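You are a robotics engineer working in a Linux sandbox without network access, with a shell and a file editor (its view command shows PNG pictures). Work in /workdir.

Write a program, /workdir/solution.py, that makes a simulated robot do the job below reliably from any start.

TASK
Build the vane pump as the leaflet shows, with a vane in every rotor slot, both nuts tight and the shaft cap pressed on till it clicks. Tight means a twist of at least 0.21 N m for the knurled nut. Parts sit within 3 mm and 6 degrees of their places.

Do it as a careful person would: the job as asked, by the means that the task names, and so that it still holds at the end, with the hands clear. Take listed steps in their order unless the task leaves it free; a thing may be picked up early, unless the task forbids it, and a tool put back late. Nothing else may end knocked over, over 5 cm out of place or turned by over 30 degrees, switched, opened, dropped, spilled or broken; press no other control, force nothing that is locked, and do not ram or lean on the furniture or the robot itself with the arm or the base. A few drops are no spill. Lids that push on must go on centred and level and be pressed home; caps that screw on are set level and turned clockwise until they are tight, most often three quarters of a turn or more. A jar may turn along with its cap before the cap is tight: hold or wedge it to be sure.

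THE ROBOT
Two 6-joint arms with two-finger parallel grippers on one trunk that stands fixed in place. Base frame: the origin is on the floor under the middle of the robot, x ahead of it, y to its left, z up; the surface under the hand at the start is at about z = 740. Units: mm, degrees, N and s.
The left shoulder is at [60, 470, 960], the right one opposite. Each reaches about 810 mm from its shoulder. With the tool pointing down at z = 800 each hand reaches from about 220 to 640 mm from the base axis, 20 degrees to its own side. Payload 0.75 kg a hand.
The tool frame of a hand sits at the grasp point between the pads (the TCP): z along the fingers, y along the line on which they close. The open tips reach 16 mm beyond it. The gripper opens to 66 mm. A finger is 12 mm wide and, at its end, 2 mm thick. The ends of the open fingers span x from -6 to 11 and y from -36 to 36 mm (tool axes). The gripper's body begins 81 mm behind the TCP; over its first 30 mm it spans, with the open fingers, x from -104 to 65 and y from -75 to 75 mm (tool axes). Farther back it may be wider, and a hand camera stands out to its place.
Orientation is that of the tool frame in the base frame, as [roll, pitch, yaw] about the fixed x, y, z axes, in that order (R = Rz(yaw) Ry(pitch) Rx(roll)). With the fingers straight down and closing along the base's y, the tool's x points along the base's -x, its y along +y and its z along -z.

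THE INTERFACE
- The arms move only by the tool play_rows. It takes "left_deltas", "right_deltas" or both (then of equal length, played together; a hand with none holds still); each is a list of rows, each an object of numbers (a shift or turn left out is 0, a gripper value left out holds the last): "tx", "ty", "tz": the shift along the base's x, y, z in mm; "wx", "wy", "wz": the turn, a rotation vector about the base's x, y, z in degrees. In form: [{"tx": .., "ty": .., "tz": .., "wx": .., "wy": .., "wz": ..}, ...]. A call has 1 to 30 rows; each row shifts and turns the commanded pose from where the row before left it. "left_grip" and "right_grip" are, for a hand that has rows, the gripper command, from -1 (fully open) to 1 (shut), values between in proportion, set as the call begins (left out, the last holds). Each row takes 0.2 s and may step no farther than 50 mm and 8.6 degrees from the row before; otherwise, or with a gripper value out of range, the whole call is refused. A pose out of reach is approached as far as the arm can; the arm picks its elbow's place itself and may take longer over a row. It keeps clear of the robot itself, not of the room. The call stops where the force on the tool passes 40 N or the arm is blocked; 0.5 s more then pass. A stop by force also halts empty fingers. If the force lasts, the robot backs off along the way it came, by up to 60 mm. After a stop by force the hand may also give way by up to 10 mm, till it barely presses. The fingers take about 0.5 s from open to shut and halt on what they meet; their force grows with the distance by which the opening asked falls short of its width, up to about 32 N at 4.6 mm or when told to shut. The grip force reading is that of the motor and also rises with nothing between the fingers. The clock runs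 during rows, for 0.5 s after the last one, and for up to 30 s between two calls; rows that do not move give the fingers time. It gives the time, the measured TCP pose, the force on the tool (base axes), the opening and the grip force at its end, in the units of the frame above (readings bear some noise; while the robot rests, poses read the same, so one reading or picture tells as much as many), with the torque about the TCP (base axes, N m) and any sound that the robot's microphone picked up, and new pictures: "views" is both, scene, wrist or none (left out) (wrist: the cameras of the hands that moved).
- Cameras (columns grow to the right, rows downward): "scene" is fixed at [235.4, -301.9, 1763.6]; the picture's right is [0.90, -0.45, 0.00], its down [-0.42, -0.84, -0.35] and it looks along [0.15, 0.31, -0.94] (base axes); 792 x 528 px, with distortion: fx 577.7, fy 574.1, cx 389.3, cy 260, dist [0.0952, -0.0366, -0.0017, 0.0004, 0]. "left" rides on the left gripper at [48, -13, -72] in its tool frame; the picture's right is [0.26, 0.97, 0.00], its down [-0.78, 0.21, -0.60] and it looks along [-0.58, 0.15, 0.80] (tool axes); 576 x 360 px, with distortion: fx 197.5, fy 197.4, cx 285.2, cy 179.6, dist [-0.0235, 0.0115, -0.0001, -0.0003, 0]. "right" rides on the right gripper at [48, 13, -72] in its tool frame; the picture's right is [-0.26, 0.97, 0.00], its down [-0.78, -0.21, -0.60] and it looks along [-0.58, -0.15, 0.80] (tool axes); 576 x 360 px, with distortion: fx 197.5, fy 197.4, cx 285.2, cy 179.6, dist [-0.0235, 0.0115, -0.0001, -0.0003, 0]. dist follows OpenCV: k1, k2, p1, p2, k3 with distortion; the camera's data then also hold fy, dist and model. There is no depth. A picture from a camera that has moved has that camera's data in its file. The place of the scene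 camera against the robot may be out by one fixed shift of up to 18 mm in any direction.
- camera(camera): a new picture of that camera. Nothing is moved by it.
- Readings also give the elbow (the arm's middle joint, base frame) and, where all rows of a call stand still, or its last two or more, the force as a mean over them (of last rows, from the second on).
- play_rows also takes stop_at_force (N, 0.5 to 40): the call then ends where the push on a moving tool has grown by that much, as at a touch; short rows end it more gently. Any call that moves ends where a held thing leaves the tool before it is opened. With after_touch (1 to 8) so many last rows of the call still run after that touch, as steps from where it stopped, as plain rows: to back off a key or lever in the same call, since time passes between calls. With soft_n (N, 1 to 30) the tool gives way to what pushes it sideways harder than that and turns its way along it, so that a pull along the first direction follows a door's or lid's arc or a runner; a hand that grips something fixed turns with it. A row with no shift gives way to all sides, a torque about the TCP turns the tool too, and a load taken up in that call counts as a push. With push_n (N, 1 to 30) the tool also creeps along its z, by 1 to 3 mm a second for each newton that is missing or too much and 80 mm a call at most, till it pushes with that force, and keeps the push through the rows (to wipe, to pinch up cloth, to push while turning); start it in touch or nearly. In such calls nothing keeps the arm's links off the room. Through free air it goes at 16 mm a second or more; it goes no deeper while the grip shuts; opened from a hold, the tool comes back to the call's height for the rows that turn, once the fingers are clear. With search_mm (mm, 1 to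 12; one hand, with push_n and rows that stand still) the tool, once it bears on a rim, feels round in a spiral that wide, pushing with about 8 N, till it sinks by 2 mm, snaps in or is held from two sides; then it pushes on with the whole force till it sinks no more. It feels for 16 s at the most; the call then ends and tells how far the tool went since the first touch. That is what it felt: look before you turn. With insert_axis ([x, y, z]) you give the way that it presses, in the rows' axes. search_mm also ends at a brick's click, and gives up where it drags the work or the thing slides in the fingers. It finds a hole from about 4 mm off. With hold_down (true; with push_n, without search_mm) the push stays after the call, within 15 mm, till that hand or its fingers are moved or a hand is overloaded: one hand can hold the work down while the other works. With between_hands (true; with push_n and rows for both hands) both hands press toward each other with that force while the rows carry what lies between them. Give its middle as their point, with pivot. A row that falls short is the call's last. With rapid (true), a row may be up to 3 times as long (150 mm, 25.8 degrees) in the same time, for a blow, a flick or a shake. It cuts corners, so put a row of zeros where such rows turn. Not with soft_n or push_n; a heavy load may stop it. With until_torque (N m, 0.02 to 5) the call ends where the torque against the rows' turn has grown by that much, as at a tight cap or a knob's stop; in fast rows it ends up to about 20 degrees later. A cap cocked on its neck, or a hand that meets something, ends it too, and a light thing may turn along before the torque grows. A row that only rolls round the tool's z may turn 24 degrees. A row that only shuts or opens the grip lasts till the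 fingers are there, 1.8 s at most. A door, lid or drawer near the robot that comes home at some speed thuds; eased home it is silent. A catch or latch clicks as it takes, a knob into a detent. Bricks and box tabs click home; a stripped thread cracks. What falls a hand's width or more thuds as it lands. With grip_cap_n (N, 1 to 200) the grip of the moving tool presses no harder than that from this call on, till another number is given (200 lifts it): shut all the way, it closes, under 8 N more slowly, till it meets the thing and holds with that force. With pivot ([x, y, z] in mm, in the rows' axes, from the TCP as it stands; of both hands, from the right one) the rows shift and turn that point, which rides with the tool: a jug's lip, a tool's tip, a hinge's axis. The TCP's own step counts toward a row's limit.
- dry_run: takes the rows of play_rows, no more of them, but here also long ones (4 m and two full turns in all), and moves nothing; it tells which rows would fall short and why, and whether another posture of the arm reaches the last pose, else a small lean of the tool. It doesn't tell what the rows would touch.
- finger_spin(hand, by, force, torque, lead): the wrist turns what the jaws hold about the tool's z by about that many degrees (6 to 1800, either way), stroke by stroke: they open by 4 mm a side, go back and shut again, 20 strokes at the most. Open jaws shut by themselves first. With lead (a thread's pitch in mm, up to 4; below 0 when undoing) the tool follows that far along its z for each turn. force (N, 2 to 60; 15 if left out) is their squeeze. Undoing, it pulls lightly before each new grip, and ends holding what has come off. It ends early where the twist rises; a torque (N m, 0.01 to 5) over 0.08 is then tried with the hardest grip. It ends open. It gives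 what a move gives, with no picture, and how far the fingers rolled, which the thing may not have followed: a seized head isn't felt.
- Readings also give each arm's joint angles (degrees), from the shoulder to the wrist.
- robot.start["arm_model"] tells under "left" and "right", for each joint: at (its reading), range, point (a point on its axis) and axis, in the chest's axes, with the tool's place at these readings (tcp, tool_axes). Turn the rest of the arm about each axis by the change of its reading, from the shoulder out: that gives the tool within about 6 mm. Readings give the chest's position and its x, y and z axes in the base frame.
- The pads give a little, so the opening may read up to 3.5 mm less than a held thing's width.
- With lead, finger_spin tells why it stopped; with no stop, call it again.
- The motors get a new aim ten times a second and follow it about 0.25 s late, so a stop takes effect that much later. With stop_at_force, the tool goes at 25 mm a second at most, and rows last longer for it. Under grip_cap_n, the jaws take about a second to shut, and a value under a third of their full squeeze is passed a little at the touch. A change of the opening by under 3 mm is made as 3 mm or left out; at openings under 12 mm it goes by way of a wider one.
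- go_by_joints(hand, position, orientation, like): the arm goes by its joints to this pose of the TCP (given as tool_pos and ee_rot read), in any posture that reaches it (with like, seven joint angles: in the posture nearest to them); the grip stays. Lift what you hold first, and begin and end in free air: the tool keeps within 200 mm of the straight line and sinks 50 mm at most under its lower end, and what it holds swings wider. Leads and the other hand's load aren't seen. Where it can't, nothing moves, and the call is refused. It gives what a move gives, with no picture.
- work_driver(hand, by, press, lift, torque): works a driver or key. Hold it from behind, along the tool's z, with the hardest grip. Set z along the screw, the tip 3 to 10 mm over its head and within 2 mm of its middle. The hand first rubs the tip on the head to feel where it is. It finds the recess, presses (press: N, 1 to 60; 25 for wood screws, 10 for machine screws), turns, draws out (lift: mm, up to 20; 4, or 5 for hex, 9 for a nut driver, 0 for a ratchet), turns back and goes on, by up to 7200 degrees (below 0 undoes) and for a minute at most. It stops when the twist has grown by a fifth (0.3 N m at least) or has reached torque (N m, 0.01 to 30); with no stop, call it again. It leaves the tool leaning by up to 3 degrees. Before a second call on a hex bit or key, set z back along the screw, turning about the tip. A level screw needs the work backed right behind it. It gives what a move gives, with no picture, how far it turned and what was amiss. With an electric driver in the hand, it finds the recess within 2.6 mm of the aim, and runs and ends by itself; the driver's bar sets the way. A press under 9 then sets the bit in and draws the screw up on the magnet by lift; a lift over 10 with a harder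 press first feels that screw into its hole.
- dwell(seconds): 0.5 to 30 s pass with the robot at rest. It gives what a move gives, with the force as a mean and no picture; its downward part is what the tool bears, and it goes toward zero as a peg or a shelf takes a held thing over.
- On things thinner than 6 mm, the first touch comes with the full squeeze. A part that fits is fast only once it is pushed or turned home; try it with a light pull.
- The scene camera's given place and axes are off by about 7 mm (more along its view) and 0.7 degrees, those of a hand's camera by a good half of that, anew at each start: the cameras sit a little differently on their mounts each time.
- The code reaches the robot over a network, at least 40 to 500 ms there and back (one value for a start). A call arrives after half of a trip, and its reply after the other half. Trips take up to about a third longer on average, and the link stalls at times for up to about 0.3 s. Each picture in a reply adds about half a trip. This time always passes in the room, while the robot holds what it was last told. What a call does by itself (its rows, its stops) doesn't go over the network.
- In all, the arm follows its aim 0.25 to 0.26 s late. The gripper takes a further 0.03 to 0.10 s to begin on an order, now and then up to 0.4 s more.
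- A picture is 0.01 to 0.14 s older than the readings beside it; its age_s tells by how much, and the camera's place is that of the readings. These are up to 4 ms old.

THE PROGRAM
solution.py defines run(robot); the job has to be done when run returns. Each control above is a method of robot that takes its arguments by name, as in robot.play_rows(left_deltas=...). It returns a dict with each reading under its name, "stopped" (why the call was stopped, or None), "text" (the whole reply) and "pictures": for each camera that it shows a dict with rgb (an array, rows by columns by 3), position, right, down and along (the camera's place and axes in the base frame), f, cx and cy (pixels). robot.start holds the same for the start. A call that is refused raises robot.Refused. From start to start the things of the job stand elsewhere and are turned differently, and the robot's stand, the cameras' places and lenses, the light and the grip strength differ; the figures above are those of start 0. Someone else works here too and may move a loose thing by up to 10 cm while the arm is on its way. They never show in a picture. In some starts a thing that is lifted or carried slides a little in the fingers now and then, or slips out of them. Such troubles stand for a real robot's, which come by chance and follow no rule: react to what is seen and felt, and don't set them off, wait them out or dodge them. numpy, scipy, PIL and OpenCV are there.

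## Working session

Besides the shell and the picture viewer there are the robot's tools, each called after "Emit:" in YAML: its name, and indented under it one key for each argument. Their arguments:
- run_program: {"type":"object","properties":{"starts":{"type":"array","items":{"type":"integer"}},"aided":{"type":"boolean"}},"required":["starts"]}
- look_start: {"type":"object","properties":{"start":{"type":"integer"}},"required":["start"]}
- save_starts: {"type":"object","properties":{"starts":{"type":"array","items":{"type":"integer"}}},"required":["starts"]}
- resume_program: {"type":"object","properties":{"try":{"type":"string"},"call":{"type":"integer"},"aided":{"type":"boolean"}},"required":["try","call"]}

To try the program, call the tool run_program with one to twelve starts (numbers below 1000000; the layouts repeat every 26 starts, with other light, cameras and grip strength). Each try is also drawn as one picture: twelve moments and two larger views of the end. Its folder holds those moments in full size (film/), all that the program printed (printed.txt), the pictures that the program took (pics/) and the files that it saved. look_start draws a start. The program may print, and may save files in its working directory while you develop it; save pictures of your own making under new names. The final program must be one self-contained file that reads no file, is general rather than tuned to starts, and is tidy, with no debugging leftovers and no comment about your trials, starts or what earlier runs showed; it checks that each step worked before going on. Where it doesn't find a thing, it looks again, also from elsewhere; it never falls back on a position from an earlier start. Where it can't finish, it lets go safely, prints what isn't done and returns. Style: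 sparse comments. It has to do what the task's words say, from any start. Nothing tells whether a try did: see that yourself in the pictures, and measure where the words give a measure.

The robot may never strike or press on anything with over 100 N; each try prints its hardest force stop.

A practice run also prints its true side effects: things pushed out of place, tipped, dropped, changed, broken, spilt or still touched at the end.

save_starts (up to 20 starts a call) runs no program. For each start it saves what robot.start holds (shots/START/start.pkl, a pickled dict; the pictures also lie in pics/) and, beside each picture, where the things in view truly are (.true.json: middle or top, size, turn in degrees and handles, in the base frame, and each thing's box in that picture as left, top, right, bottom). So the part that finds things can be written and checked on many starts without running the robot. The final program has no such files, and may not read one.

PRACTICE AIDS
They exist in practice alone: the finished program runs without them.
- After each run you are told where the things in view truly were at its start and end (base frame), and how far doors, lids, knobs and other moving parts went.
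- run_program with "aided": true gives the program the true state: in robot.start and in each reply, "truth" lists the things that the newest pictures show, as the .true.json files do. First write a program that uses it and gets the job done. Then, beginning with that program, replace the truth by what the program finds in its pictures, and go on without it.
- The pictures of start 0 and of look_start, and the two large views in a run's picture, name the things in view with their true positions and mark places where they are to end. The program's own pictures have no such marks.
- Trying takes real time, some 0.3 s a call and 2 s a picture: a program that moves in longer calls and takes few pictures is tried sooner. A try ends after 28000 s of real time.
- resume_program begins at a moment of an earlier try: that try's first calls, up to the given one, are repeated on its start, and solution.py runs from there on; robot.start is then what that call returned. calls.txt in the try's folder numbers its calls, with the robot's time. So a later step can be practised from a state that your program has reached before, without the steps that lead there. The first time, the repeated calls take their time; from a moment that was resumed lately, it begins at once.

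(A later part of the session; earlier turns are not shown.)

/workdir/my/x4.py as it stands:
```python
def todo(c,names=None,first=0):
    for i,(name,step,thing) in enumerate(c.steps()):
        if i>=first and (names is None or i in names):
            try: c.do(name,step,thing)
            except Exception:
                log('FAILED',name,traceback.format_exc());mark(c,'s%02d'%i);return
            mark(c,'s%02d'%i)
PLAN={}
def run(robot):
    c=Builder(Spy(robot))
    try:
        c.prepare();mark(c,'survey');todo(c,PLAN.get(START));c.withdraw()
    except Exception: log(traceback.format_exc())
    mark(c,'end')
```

View /workdir/my/a.png

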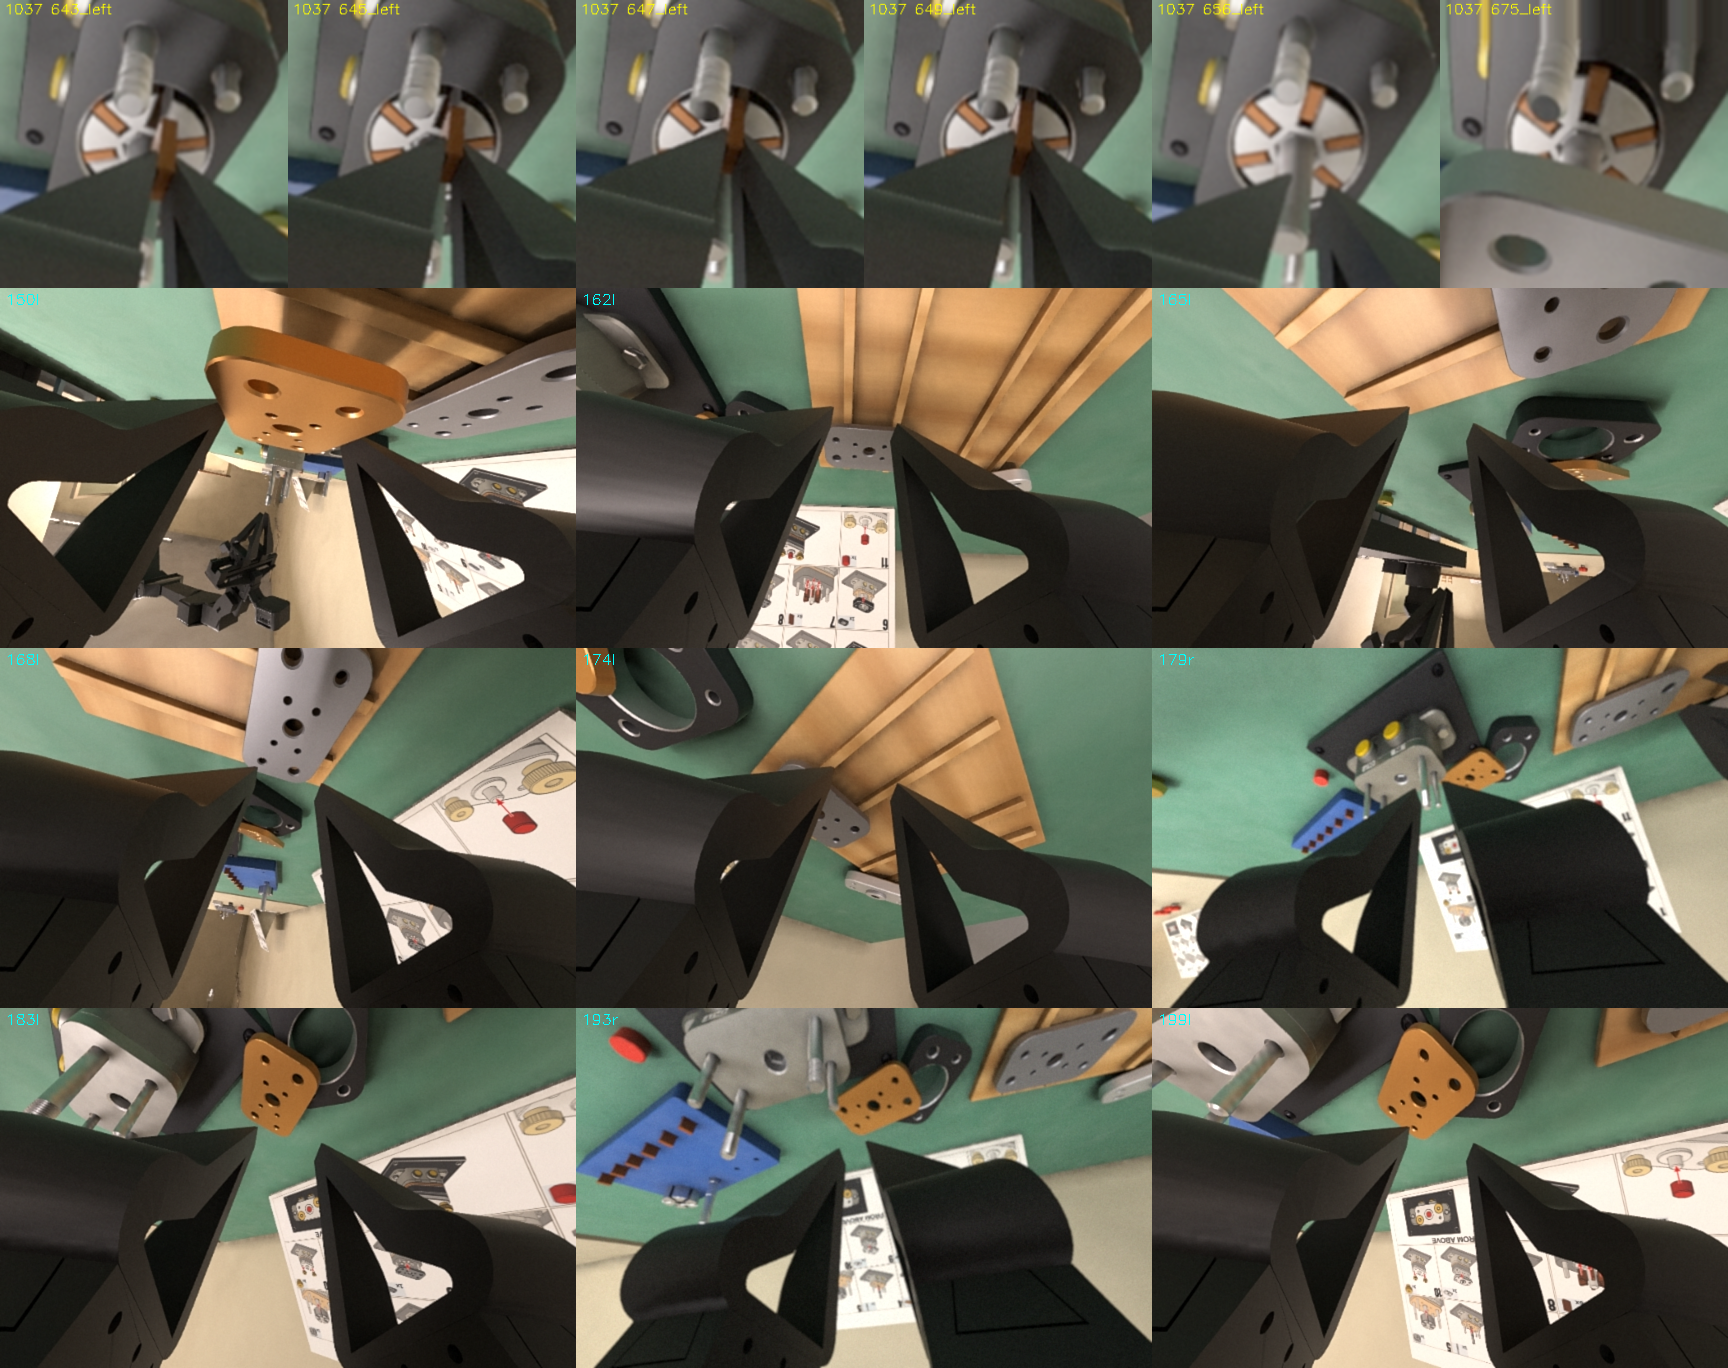

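```bash
cd /workdir; for d in runs/0[345]*; do if [ -f $d/log.txt ]; then grep -H "PRINT" $d/log.txt | sed 's/.log.txt: */ /; s/PRINT//' ; else grep -H ": " $d/printed.txt | sed 's/.printed.txt:/ /'; fi; done | grep -E "slipped|stopped|Not done|given up" | cut -c6-130 | awk '{k=$1; if (k==p) printf " | %s", substr($0, length(k)+1, 75); else printf "\n%s", substr($0,1,95); p=k}' | cut -c1-330; echo; ls runs | cut -d_ -f1 | uniq -c | tail -22 | tr '\n' ' '; cat my/x10.py
```

```text
034_start140 978.6  fitting the steel plate: the steel plate has slipped from the fingers
037_start185 1044.1  fitting the cover: the cover has slipped from the fingers
038_start194 1105.9  fitting the steel plate: the left hand was stopped on its way
038_start197 1312.2  tightening nut 1: the nut has slipped from the fingers
039_start205 432.7  fitting the cam ring: the cam ring has slipped from the fingers |  1024.0  fitting the steel plate: the left hand was stopped on its way |  1026.8  fitting the steel plate: the left hand was stopped on its way
040_start208 150.8  fitting the bronze plate: the bronze plate has slipped from the fingers |  2112.6  tightening nut 1: the nut has slipped from the fingers |  2192.3  tightening nut 1: the nut has slipped from the fingers |  2242.4  tightening nut 1: the nut has slipped from the fingers |  2294.9  tightening nut 1: the nut has
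040_start213 90.9  fitting the bronze plate: the bronze plate has slipped from the fingers
040_start215 1283.8  fitting the rotor: the rotor has slipped from the fingers |  1378.8  fitting the rotor: the rotor has slipped from the fingers |  1466.0  fitting the rotor: the rotor has slipped from the fingers |  1562.0  fitting the rotor: the rotor has slipped from the fingers
040_start219 946.2  fitting the cam ring: the left hand was stopped on its way
041_start221 fitting the cam ring: the cam ring has slipped from the fingers |  Not done: fitting the cam ring, fitting vane 1, fitting vane 2, fitting va
045_start221 569.9  fitting the cam ring: the left hand was stopped on its way
046_start224 269.0  fitting the bronze plate: the bronze plate has slipped from the fingers
046_start231 1214.0  fitting the cover: the left hand was stopped on its way
049_start1016 Not done: fitting dowel pin 1, fitting dowel pin 2, fitting the bronze plate, fit
049_start1019 fitting the cover: the cover has slipped from the fingers |  fitting the cover: given up |  Not done: fitting the cover, tightening nut 1, tightening nut 2, pressing 
050_start1019 78.1  fitting dowel pin 1: the left hand was stopped on its way
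053_start1032 fitting the bronze plate: the bronze plate has slipped from the fingers
053_start1033 fitting the bronze plate: the left hand was stopped on its way |  fitting the bronze plate: given up |  Not done: fitting the bronze plate, fitting the shaft, fitting the rotor, 

      4 034       1 035       6 036       6 037       6 038       8 039       5 040       2 041       2 044       1 045      12 046       3 047       6 048      12 049       2 050      12 051      12 052      12 053 exec(open('/workdir/my/x4.py').read())
rng=np.random.default_rng(START);TOSSED=set();_go=Cell.go
TOSS=(BRONZE,SHAFT,ROTOR,RING,STEEL,COVER,NUT)
def go(c,arm,goal):
    t=arm.load
    if t and t.kind in TOSS and t not in TOSSED and c.ready and norm((goal-arm.pose())[:3,3])>100 and arm.burden(arm.hand.joints())<HEAVY:
        corners=find_way(arm,goal,c.room()+arm_body(c.other(arm)))
        if corners is not None:
            TOSSED.add(t);path=joint_path(corners);arm.follow(path[:max(1,int(rng.uniform(.15,.85)*len(path)))])
            log('PRINT TOSS',t.kind.name,S(t.middle(),0));arm.grip(arm.hold.width+14,3);arm.grip(0,4);raise Trouble('tossed')
    return _go(c,arm,goal)
Cell.go=go
_recover=Fitter.recover
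def recover(c,t):
    _recover(c,t);log('PRINT FOUND',t.known,S(t.middle(),0),'t%d'%tilt_of(t.pose()),true_of(t.kind.name,t.middle()))
Fitter.recover=recover
def run(robot):
    c=Builder(Spy(robot));c.ready=False
    try:
        c.prepare();mark(c,'survey');c.ready=True
        for i,(name,step,thing) in enumerate(c.steps()):
            if i in (2,3,4,5,13,14,15):
                try: c.do(name,c.start_nut if i==15 else step,thing)
                except Exception:
                    log('FAILED',name,traceback.format_exc())
                    if any(a.load for a in c.arms.values()) or i==3: mark(c,'s%02d'%i);break
                    if thing.kind in PLATES:
                        for u in (c.ring,c.steel,c.cover,c.rotor,*c.nuts):
                            s=c.seats[u]
                            if s.M[2,3]>c.seats[thing].M[2,3] and u.kind is not NUT: s.M=raised(s.M,-thing.kind.spots[0,2]);s.entries=tuple(np.add(s.entries,thing.kind.spots[0,2]))
                mark(c,'s%02d'%i)
        c.withdraw()
    except Exception: log(traceback.format_exc())
    mark(c,'end')
```

```bash
cd /workdir; cat src/g_arm.py src/h_plan.py
```

```text
# ---------------------------------------------------------------- moving a soft arm

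ROW_KEYS = ('tx', 'ty', 'tz', 'wx', 'wy', 'wz')
JOINT_PACE = np.array([3.6, 3.6, 4.5, 7.5, 6.5, 7.5])
GIVE = np.array([0.0, 0.22, 0.25, 2.0, 1.0, 0.0])


class Trouble(Exception):
    """A step did not work out."""


class Lost(Trouble):
    """A thing cannot be found."""


class Arm:
    """Aims each joint beyond its goal by its droop and its friction band, both learnt as it moves."""

    def __init__(self, cell, name):
        self.cell, self.name, self.hand = cell, name, cell.world.hands[name]
        self.command = self.aim = None
        self.load, self.hold, self.weight, self.asked, self.phase = None, None, 0.0, OPEN, 0.0
        self.lag = np.array([[0, -1.1, -0.43, 0, 0, 0], [0.08, 0.92, 0.45, 0.2, 0.2, 0.2], [0, 3.6, 0, 0, 0, 0]]).T
        spreads = [(0.03, 0.03, 0), (0.3, 0.12, 1), (0.2, 0.1, 0)] + [(0.06, 0.06, 0)] * 3
        self.lag_cov = np.array([np.diag(spread) ** 2 for spread in spreads])

    def pose(self):
        return self.hand.pose()

    def take(self, reply):
        R = Rotation.from_euler('xyz', reply[self.name + '_ee_rot'], degrees=True).as_matrix()
        self.reading = frame(reply[self.name + '_tool_pos'], R)
        q = inverse(self.name, self.reading)
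        if np.isnan(q).any():
            q = np.array(reply[self.name + '_joint angles'], float)[[0, 1, 3, 4, 5, 6]]
        self.hand.read(q, reply[self.name + '_opening'])
        if self.aim is None:
            self.command, self.aim = self.reading, q

    def jump(self, goal):
        """Goes to a pose by the robot's own planner, which also makes the commanded pose known."""
        q = inverse(self.name, goal)
        euler = Rotation.from_matrix(goal[:3, :3]).as_euler('xyz', degrees=True)
        reply = self.cell.take(self.cell.robot.go_by_joints(
            hand=self.name, position=goal[:3, 3].tolist(), orientation=euler.tolist(),
            like=np.insert(q, 2, 0).tolist()))
        self.command, self.aim = (self.reading, self.hand.q) if reply['stopped'] else (goal, q)

    def settle(self, *aims):
        """Makes the commanded pose known again; a stop, or a row that falls short, leaves it elsewhere than asked."""
        for aim in (*aims, self.hand.q + self.droop(self.hand.q), self.hand.q):
            try:
                return self.jump(forward(self.name, aim))
            except self.cell.robot.Refused:
                self.command, self.aim = self.reading, self.hand.q

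    def stretch(self, q):
        return jacobian(self.name, q, xf(forward(self.name, q), (0, 0, -150)))[2, 1] / DEG / 1000 + 0.49

    def droop(self, q, push=0.0):
        """Aim minus angle at which the joints rest while the tool presses down with push."""
        levers = jacobian(self.name, q, xf(forward(self.name, q), PINCH))[2] / DEG / 1000
        return self.lag[:, 0] + self.lag[:, 2] * self.stretch(q) + GIVE * levers * (0.6 * self.weight - push)

    def burden(self, q):
        return burden(self.name, forward(self.name, q), self.weight)

    def paced(self, path):
        """The path with more steps where the shoulder bears much."""
        out, at = [], self.hand.joints()
        for q in path:
            up, down = (np.interp(self.burden(q), (890, 915, HEAVY - 1, HEAVY), paces)
                        for paces in ((5, 1, 0.6, 0.2), (9, 9, 9, 0.7)))
            n = int(max((at[1] - q[1]) / up, (q[1] - at[1]) / down)) + 1
            out += [at + (q - at) * (k + 1) / n for k in range(n)]
            at = q
        return np.array(out)

    def play(self, aims, **options):
        rows, at = [], self.command
        for aim in aims:
            d = delta(at, forward(self.name, aim))
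            n = int(max(norm(d[:3]) / 49, norm(d[3:]) / 8.5)) + 1
            # The robot reads rows to 0.1 mm and 0.01 degrees; what is rounded off goes into the next row.
            row = np.r_[(d[:3] / n).round(1), (d[3:] / n).round(2)]
            rows += [dict(zip(ROW_KEYS, row.tolist()))] * n
            at = moved(at, row * n)
        for i in range(0, len(rows), 30):
            reply = self.cell.take(self.cell.robot.play_rows(**{self.name + '_deltas': rows[i:i + 30]}, **options))
            if reply['stopped'] or 'out of reach' in reply['text']:
                self.settle()
                return reply
        self.command, self.aim = at, aims[-1]
        return reply

    def follow(self, path, free=True, push=0.0, wait=0, **options):
        """Moves through true joint angles after wait rows; a move that meets nothing (free) teaches the lag."""
        start, band = self.hand.q, self.lag[:, 1]
        rest = start + self.droop(start, push)
        at, aim, way, run, aims = start, np.clip(self.aim, rest - band, rest + band), np.zeros(6), np.zeros(6), []
        for q in self.paced(path) - self.hand.error():
            moves = np.abs(q - at) > 0.03
            run = np.where(moves, np.abs(q - at) + run * (np.sign(q - at) == way), run)
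            way = np.where(moves, np.sign(q - at), way)
            if not aims and np.abs(rest + way * band - aim)[moves].max(initial=0) > 0.3:
                aims.append(np.where(moves, rest + 0.8 * way * band, aim))
            aim, at = np.where(moves, q + self.droop(q, push) + way * band, aim), np.where(moves, q, at)
            aims.append(aim)
        reply = self.play([np.clip(self.aim, rest - band, rest + band)] * wait + aims, **options)
        miss = at - self.hand.q
        self.lag_cov[1:3, 0, 0] += 0.0004 + (0.002 * norm((at - start)[:3])) ** 2
        way[1] *= way[1] > 0 or self.burden(at) < HEAVY
        if free and not reply['stopped'] and np.abs(miss).max() < 1.3:
            for j in np.flatnonzero((run * way ** 2 > 0.8) | ((self.hand.q - start) * way > 0.25)):
                H, P = np.array([1, way[j], self.stretch(at)]), self.lag_cov[j]
                gain = P @ H / (H @ P @ H + (0.12, 0.13, 0.22, 0.22, 0.22, 0.25)[j] ** 2)
                self.lag[j] += gain * miss[j]
                P -= np.outer(gain, H @ P)
            self.lag[:, 1] = self.lag[:, 1].clip(0, (0.5, 1.8, 0.9, 0.6, 0.6, 0.6))
        return reply

    def straight(self, goal, step=20.0):
        """Joint angles along the straight way to goal, or None where the arm can't follow it."""
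        start = self.pose()
        d = delta(start, goal)
        n = int(max(norm(d[:3]) / step, norm(d[3:]) / 5)) + 1
        poses = np.array([moved(start, d * k / n) for k in range(n + 1)])
        path = inverse(self.name, poses)
        for k in np.flatnonzero(burden(self.name, poses[1:], self.weight) > STALL):
            if path[k + 1, 1] < path[k, 1]:
                path[k + 1] = by_elbow(self.name, poses[k + 1], path[k, 1])
        with np.errstate(invalid='ignore'):
            fine = (path[1:] > LOWEST - (0, 0, 9, 3, 4, 3)).all() and (path[1:] < HIGHEST + 2).all()
        return path[1:] if fine and np.abs(np.diff(path, axis=0)).max() < 40 else None

    def line(self, goal, step=20.0, free=True, **options):
        path = self.straight(goal, step)
        if path is None:
            raise Trouble(f'the {self.name} hand cannot reach where it has to go')
        return self.follow(path, free, **options)

    def trim(self, goal, point=PINCH, across=0.6, height=1.5, tries=3, free=True):
        """Brings a point of the tool to where goal has it, with the lighter joints as far as they will do."""
        for _ in range(tries):
            pose, q = self.pose(), self.hand.joints()
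            d = np.r_[xf(goal, point) - xf(pose, point), delta(pose, goal)[3:]]
            if norm(d[:2]) < across and abs(d[2]) < height and norm(d[3:]) < 1.5:
                return
            J = jacobian(self.name, q, xf(pose, point))
            weights = np.array([8, 8, 4 * across / height, 1, 1, 1])
            stalled = self.burden(q) > STALL and inverse(self.name, goal)[1] < q[1]
            for joints in ([3, 4, 5], [2, 3, 4, 5], [0, 2, 3, 4, 5]):
                dq = np.zeros(6)
                A = J[:, joints] * weights[:, None]
                dq[joints] = np.linalg.solve(A.T @ A + np.eye(len(joints)) * 0.3, A.T @ (d * weights))
                left = d - J @ dq
                if (norm(left[:2]) < 0.5 * across and abs(left[2]) < 0.8 * height and norm(left[3:]) < 1.3
                        or stalled and 0 in joints):
                    self.follow([q + dq], free)
                    break
            else:
                self.line(goal, 6, free)

    def sway(self, start, goal, point, radius, twist=0.0, pace=0.7, push=0.0):
        """Creeps from start to goal while the light joints take a point of the tool round in small circles."""
        d = delta(start, goal)
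        n = int(np.clip(norm(d[:3]) / pace, 5, 20))
        path = inverse(self.name, np.array([moved(start, d * min(k / n, 1)) for k in range(1, n + 2)]))
        if np.isnan(path).any():
            raise Trouble(f'the {self.name} hand cannot reach where it has to go')
        light, weights = [0, 3, 4, 5], np.array([1, 1, 0.1, 0.5, 0.5, 1.5])
        J = jacobian(self.name, path[0], xf(start, point))[:, light] * weights[:, None]
        self.phase += 2.4
        for k, a in enumerate(self.phase + 1.25 * np.arange(n)):
            want = np.array([radius * np.cos(a), radius * np.sin(a), 0, 0, 0, twist * np.sin(0.6 * a)]) * weights
            path[k, light] += np.linalg.solve(J.T @ J + 0.05 * np.eye(4), J.T @ want)
        return self.follow(path, False, push)

    def relax(self):
        """Sets each aim where its joint neither pushes nor pulls."""
        return self.play([self.hand.q + self.droop(self.hand.q)])

    def fingers(self, opening):
        """The option that sends the fingers to an opening as a move begins."""
        self.asked = opening
        return {self.name + '_grip': float(np.clip(1 - opening / 33, -1, 1))}

    def grip(self, opening, rows=3):
        self.play([self.aim] * rows, **self.fingers(opening))
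        return self.hand.opening

    def spans(self, width):
        return -3.8 < self.hand.opening - width < 2.5

    def take_up(self, thing, hold):
        """Notes that the shut fingers have squared the thing up and carry it."""
        M = inv(self.pose()) @ thing.pose()
        y = M[1, :3]
        if hold.curved:
            face = np.r_[y[:2] / norm(y[:2]), 0]
        else:
            face = np.eye(3)[np.argmax(np.abs(y))] * np.sign(y[np.argmax(np.abs(y))])
        M = frame(PINCH, turn(np.cross(M[:3, :3] @ face, (0, 1, 0)) / DEG)) @ frame(-PINCH) @ M
        aside = hold.x * np.sign(xf(inv(M), PINCH)[0]) * hold.suits(UPRIGHT)
        M[1, 3] -= xf(M, (aside, 0, thing.kind.middle[2]))[1]
        thing.put(self.hand, M, pinch_doubt(M, 1.0, 2.5))
        self.load, self.hold, self.weight = thing, hold, thing.kind.weight
        self.lag_cov[1:3, 0, 0] += (0.06 * self.weight) ** 2

    def drop(self):
        self.lag_cov[1:3, 0, 0] += (0.06 * self.weight) ** 2
        self.load, self.weight = None, 0.0


def pinch_doubt(M, slide, pivot, width=OPEN):
    """Covariance of a thing, at M in the tool, that may slide and pivot between the pads; a thin one stays square."""
    A, rock = adjoint(inv(M) @ frame(PINCH)), 0.35 * min(width / 25, 1)
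    return A @ np.diag([slide, 0.85 * rock * slide, slide, rock * pivot, pivot, rock * pivot]) ** 2 @ A.T


# ---------------------------------------------------------------- clearance, ways and grips

FAR = 30.0
SWEEP, TILTS = np.arange(0, 360, 10), np.arange(-40, 66, 5)


class Body:
    """Solids and skin points of several shapes in one frame."""

    def __init__(self, placed=(), grow=0.0):
        self.solids = [s.at(M, grow) for shape, M in placed for s in shape.solids]
        self.skin = np.vstack([np.zeros((0, 3))] + [xf(M, shape.skin) for shape, M in placed])
        self.grow = np.full(len(self.skin), grow)

    def __add__(self, other):
        both = Body()
        both.solids, both.skin = self.solids + other.solids, np.vstack([self.skin, other.skin])
        both.grow = np.r_[self.grow, other.grow]
        return both

    def clearance(self, poses, room):
        """How near this body comes to the table or to room, at each pose; FAR at the most."""
        R, p = poses[:, :3, :3], poses[:, :3, 3]
        skin = self.skin @ R.transpose(0, 2, 1) + p[:, None]
        gap = np.minimum(skin[..., 2].min(1) - TABLE, FAR)
        low, high = skin.min((0, 1)) - FAR - 15, skin.max((0, 1)) + FAR + 15
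        keep = ((room.skin > low) & (room.skin < high)).all(1)
        points, grow = room.skin[keep], room.grow[keep]
        for s in self.solids:
            i, j = np.nonzero(cdist(R @ s.centre + p, points) < s.radius + FAR)
            np.minimum.at(gap, i, s.distance(np.einsum('nk,nkj->nj', points[j] - p[i], R[i])) - grow[j])
        flat_skin = skin.reshape(-1, 3)
        for s in room.solids:
            if norm(np.clip(s.centre, low, high) - s.centre) < s.radius:
                i = np.flatnonzero(cdist(flat_skin, s.centre[None])[:, 0] < s.radius + FAR)
                np.minimum.at(gap, i // len(self.skin), s.distance(flat_skin[i]))
        return gap


STAND = Body([(stand(), np.eye(4))])


def hand_body(opening, load=None, at=np.eye(4), grow=0.0):
    return Body([(hand_shape(round(opening)), at)] + ([(load.kind.shape, at @ load.M)] if load else []), grow)


def arm_body(arm, pose=None):
    """A hand with its load and forearm, and a margin, as something for the other hand to keep clear of."""
    pose = arm.pose() if pose is None else pose
    _, _, points = chain(arm.name, np.nan_to_num(inverse(arm.name, pose)))
    forearm = Shape().hull([p + c for p in points[2:4] for c in grid(*[(-36, 36)] * 3)])
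    return hand_body(arm.hand.opening, arm.load, pose, 12) + Body([(forearm, np.eye(4))], 12)


def crowding(gap, least, ample):
    return np.where(gap < least, np.inf, np.maximum(1 - (gap - least) / (ample - least), 0) ** 2)


def pinches(azimuths, height):
    """Tool poses, by azimuth and tilt, that pinch the z axis with the fingertips down to height."""
    poses = np.array([[tool((0, 0, 0), a, t) for t in TILTS] for a in azimuths])
    lowest = (poses[..., 2, :3] @ np.array([(8.1, 0, 16.3), (-1.8, 0, 16.3)]).T).min(-1)
    poses[..., :3, 3] = -poses[..., :3, :3] @ PINCH
    poses[..., 2, 3] = height - lowest
    return poses


@functools.lru_cache(None)
def grip_poses(kind, hold):
    """A hold as tool poses in the thing's frame, by like side, azimuth on that side and tilt."""
    centre = UP * (hold.height + 5)
    poses = frame(centre + (hold.x, 0, 0), rx(hold.roll)) @ frame(-centre) @ pinches(hold.azimuths, hold.height)
    return np.array([flat(yaw=side) @ inv(hold.rest) @ poses for side in range(0, 360, kind.period or 10)])


def above_ground(kind, hold, rest):
    """Which grips of a hold keep the hand off the table while the thing lies on it in a rest."""
    grips = flat(z=TABLE + 1.5) @ rest @ grip_poses(kind, hold)
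    return (hand_body(hold.width).clearance(grips.reshape(-1, 4, 4), Body()) > 0.5).reshape(grips.shape[:-2])


def skews(kind, hold):
    """Small turns by which the open fingers may stand askew to a plate, which they then square up: price, turn."""
    angles = grid((0, 5, -5), (0, 8, -8), [0]) if kind in PLATES and not hold.spare else [(0, 0, 0)]
    return [(abs(roll) / 10 + abs(yaw) / 20, frame(kind.middle, rz(yaw) @ rx(roll)) @ frame(-kind.middle))
            for roll, yaw, _ in angles]


def pose_costs(hand, poses, rise, weight=0.0, room=None, first=None, then=None):
    """How awkward it is to come down by rise to each tool pose, with the fingers at one opening and then at another."""
    shape, poses = poses.shape[:-2], poses.reshape(-1, 4, 4)
    above, near = (poses + frame(shift) - np.eye(4) for shift in (rise, 1.5 * UP))
    q, q_above = inverse(hand, poses), inverse(hand, above)
    cost = np.maximum(strain(q), strain(q_above)) + 0.4 * (poses[:, 2, 2] + 1)
    cost += 0.1 * (np.nan_to_num(q[:, 5]) / 90) ** 2 + np.where(np.abs(q - q_above).max(1) < 60, 0, np.inf)
    cost += np.interp(burden(hand, poses, weight), (900, 1050, 1150), (0, 0.9, 3.5))
    if room is not None:
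        for opening, at, least, ample, price in ((first, near, -0.5, 4, 3), (then, near, -2.5, 3, 1),
                                                 (first, above, 1, 10, 0.7)):
            i = np.flatnonzero(cost < np.inf)
            if len(i):
                cost[i] += price * crowding(hand_body(opening).clearance(at[i], room), least, ample)
    return cost.reshape(shape)


def joint_path(corners, pace=1.0):
    path = []
    for a, b in zip(corners, corners[1:]):
        n = int(np.max(np.abs(b - a) / JOINT_PACE / pace)) + 1
        path += [a + (b - a) * (k + 1) / n for k in range(n)]
    return path


def safest(arm, ways, room):
    """The first way, given by corners, that is clear and within the shoulder's strength; else nearly so, or None."""
    body, best = hand_body(max(arm.hand.opening, arm.asked), arm.load), (-5.0, None)
    for corners in ways:
        path = np.array([corners[0]] + joint_path(corners, 0.4))
        poses = np.array([forward(arm.name, q) for q in path])
        went, gap = np.r_[0, np.cumsum(norm(np.diff(poses[:, :3, 3], axis=0), axis=1))], body.clearance(poses, room)
        need = np.minimum(np.minimum(gap[0] + 0.2 * went, gap[-1] + 0.2 * (went[-1] - went)) - 1, 20)
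        hoist = -np.diff(path[:, 1]).clip(None, 0) @ (burden(arm.name, poses[1:], arm.weight) > STALL)
        spare = min(((gap - need) / (1 + need.clip(0) / 15)).min(), 1 - 3 * hoist)
        if spare > 0:
            return corners
        best = max(best, (spare, corners), key=lambda c: c[0])
    return best[1]


def find_way(arm, goal, room):
    """Corners, in joint angles, of a clear way to goal; None if there is none."""
    a, b = arm.hand.joints(), inverse(arm.name, goal)
    if np.isnan(b).any():
        return None

    def lifted(q, height, back=0):
        pose = forward(arm.name, q)
        inward = (shoulder(arm.name) - pose[:3, 3]) * (1, 1, 0)
        for more in (0, 15, 40):
            up = inverse(arm.name, shifted(pose, UP * height + inward / norm(inward) * (back + more)))
            if strain(up) < np.inf and np.abs(up - q).max() < 70:
                return up
        return q - (0, height / 10, 0, 0, 0, 0)

    home = inverse(arm.name, home_pose(arm.name))
    ways, lifts = [[a, b]], [(25, 0), (55, 0), (40, 50), (90, 0), (90, 60), (140, 20), (60, 120), (160, 100)]
    for lift in lifts:
        up_a, up_b = lifted(a, *lift), lifted(b, *lift)
        ways += [[a, up_a, b], [a, up_b, b], [a, up_a, up_b, b]]
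    for height in (30, 70, 130):
        ways += [[a, lifted(a, height), home, lifted(b, height), b]]
    if max(arm.burden(a), arm.burden(b)) > HEAVY:
        ways += [[a, lifted(a, *lift), lifted(b, height, 130), b]
                 for lift in lifts + [(0, 60), (110, 160)] for height in (20, 60)]
    return safest(arm, sorted(ways, key=lambda w: len(arm.paced(joint_path(w)))), room)


def tuck(arm, room):
    """Corners of a way that eases the shoulder without it: the elbow lifts the load, and the wrist swings it inward."""
    q, ways = arm.hand.joints(), []
    for height, aside, yaw in grid((0, 35, 65, 90), (0, 8, -8, 16, -16, 24, -24),
                                   (50, -50, 90, -90, 130, -130, 165, -165)):
        up, aside = by_elbow(arm.name, raised(arm.pose(), height), q[1]), np.r_[aside, np.zeros(5)]
        pose = forward(arm.name, up + aside)
        wrist = frame(xf(pose, (0, 0, -WRIST)))
        poses = np.array([wrist @ flat(yaw=yaw * k / 4) @ inv(wrist) @ pose for k in range(5)])
        swing = np.vstack([inverse(arm.name, poses), by_elbow(arm.name, raised(poses[-1], -height), q[1])])
        for first, rest in itertools.product([up, q + aside / 2, q + aside][:1 + 2 * aside.any()], (swing[:-1], swing)):
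            way = np.vstack([q, first, rest])
            if ((strain(way[1:]) < np.inf).all() and np.abs(np.diff(way, axis=0)).max() < 70
                    and arm.burden(way[-1]) < arm.burden(q) - 20):
                ways.append(list(way))
    return safest(arm, sorted(ways, key=lambda w: max(arm.burden(w[-1]), HEAVY - 30) + len(joint_path(w))), room)


def home_pose(hand):
    return tool((300, 400 * SIDES[hand], 1000), -15 * SIDES[hand], -5)


def parks(hand):
    side = SIDES[hand]
    return [tool((230, 640 * side, 1020), 42 * side, -10), home_pose(hand),
            tool((250, 170 * side, 1060), -55 * side, -5)]


def shadow(hand, pose, eye, points):
    """Which points an arm at a tool pose hides from eye."""
    joints = np.vstack([chain(hand, inverse(hand, pose))[2][1:4], pose[:3, 3]])
    links = np.vstack(np.linspace(joints[:-1], joints[1:], 8)) - eye
    along = links @ ((points - eye) / norm(points - eye, axis=1)[:, None]).T
    return ((along > 0) & ((links ** 2).sum(1)[:, None] - along ** 2 < 80 ** 2)).any(0)


def viewpoints(hand, target, distances, elevations, aims=(6, 14, 22)):
    """Tool poses from which the hand's camera has target clear of its fingers."""
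    poses = []
    for azimuth, elevation, aim, distance in itertools.product(range(0, 360, 15), elevations, aims, distances):
        pose = tool((0, 0, 0), azimuth, 90 - elevation - aim)
        eye = target - rz(azimuth) @ ry(elevation) @ (distance, 0, 0)
        poses.append(shifted(pose, eye - xf(pose, CAMERA[hand][:3, 3])))
    return np.array(poses)
```

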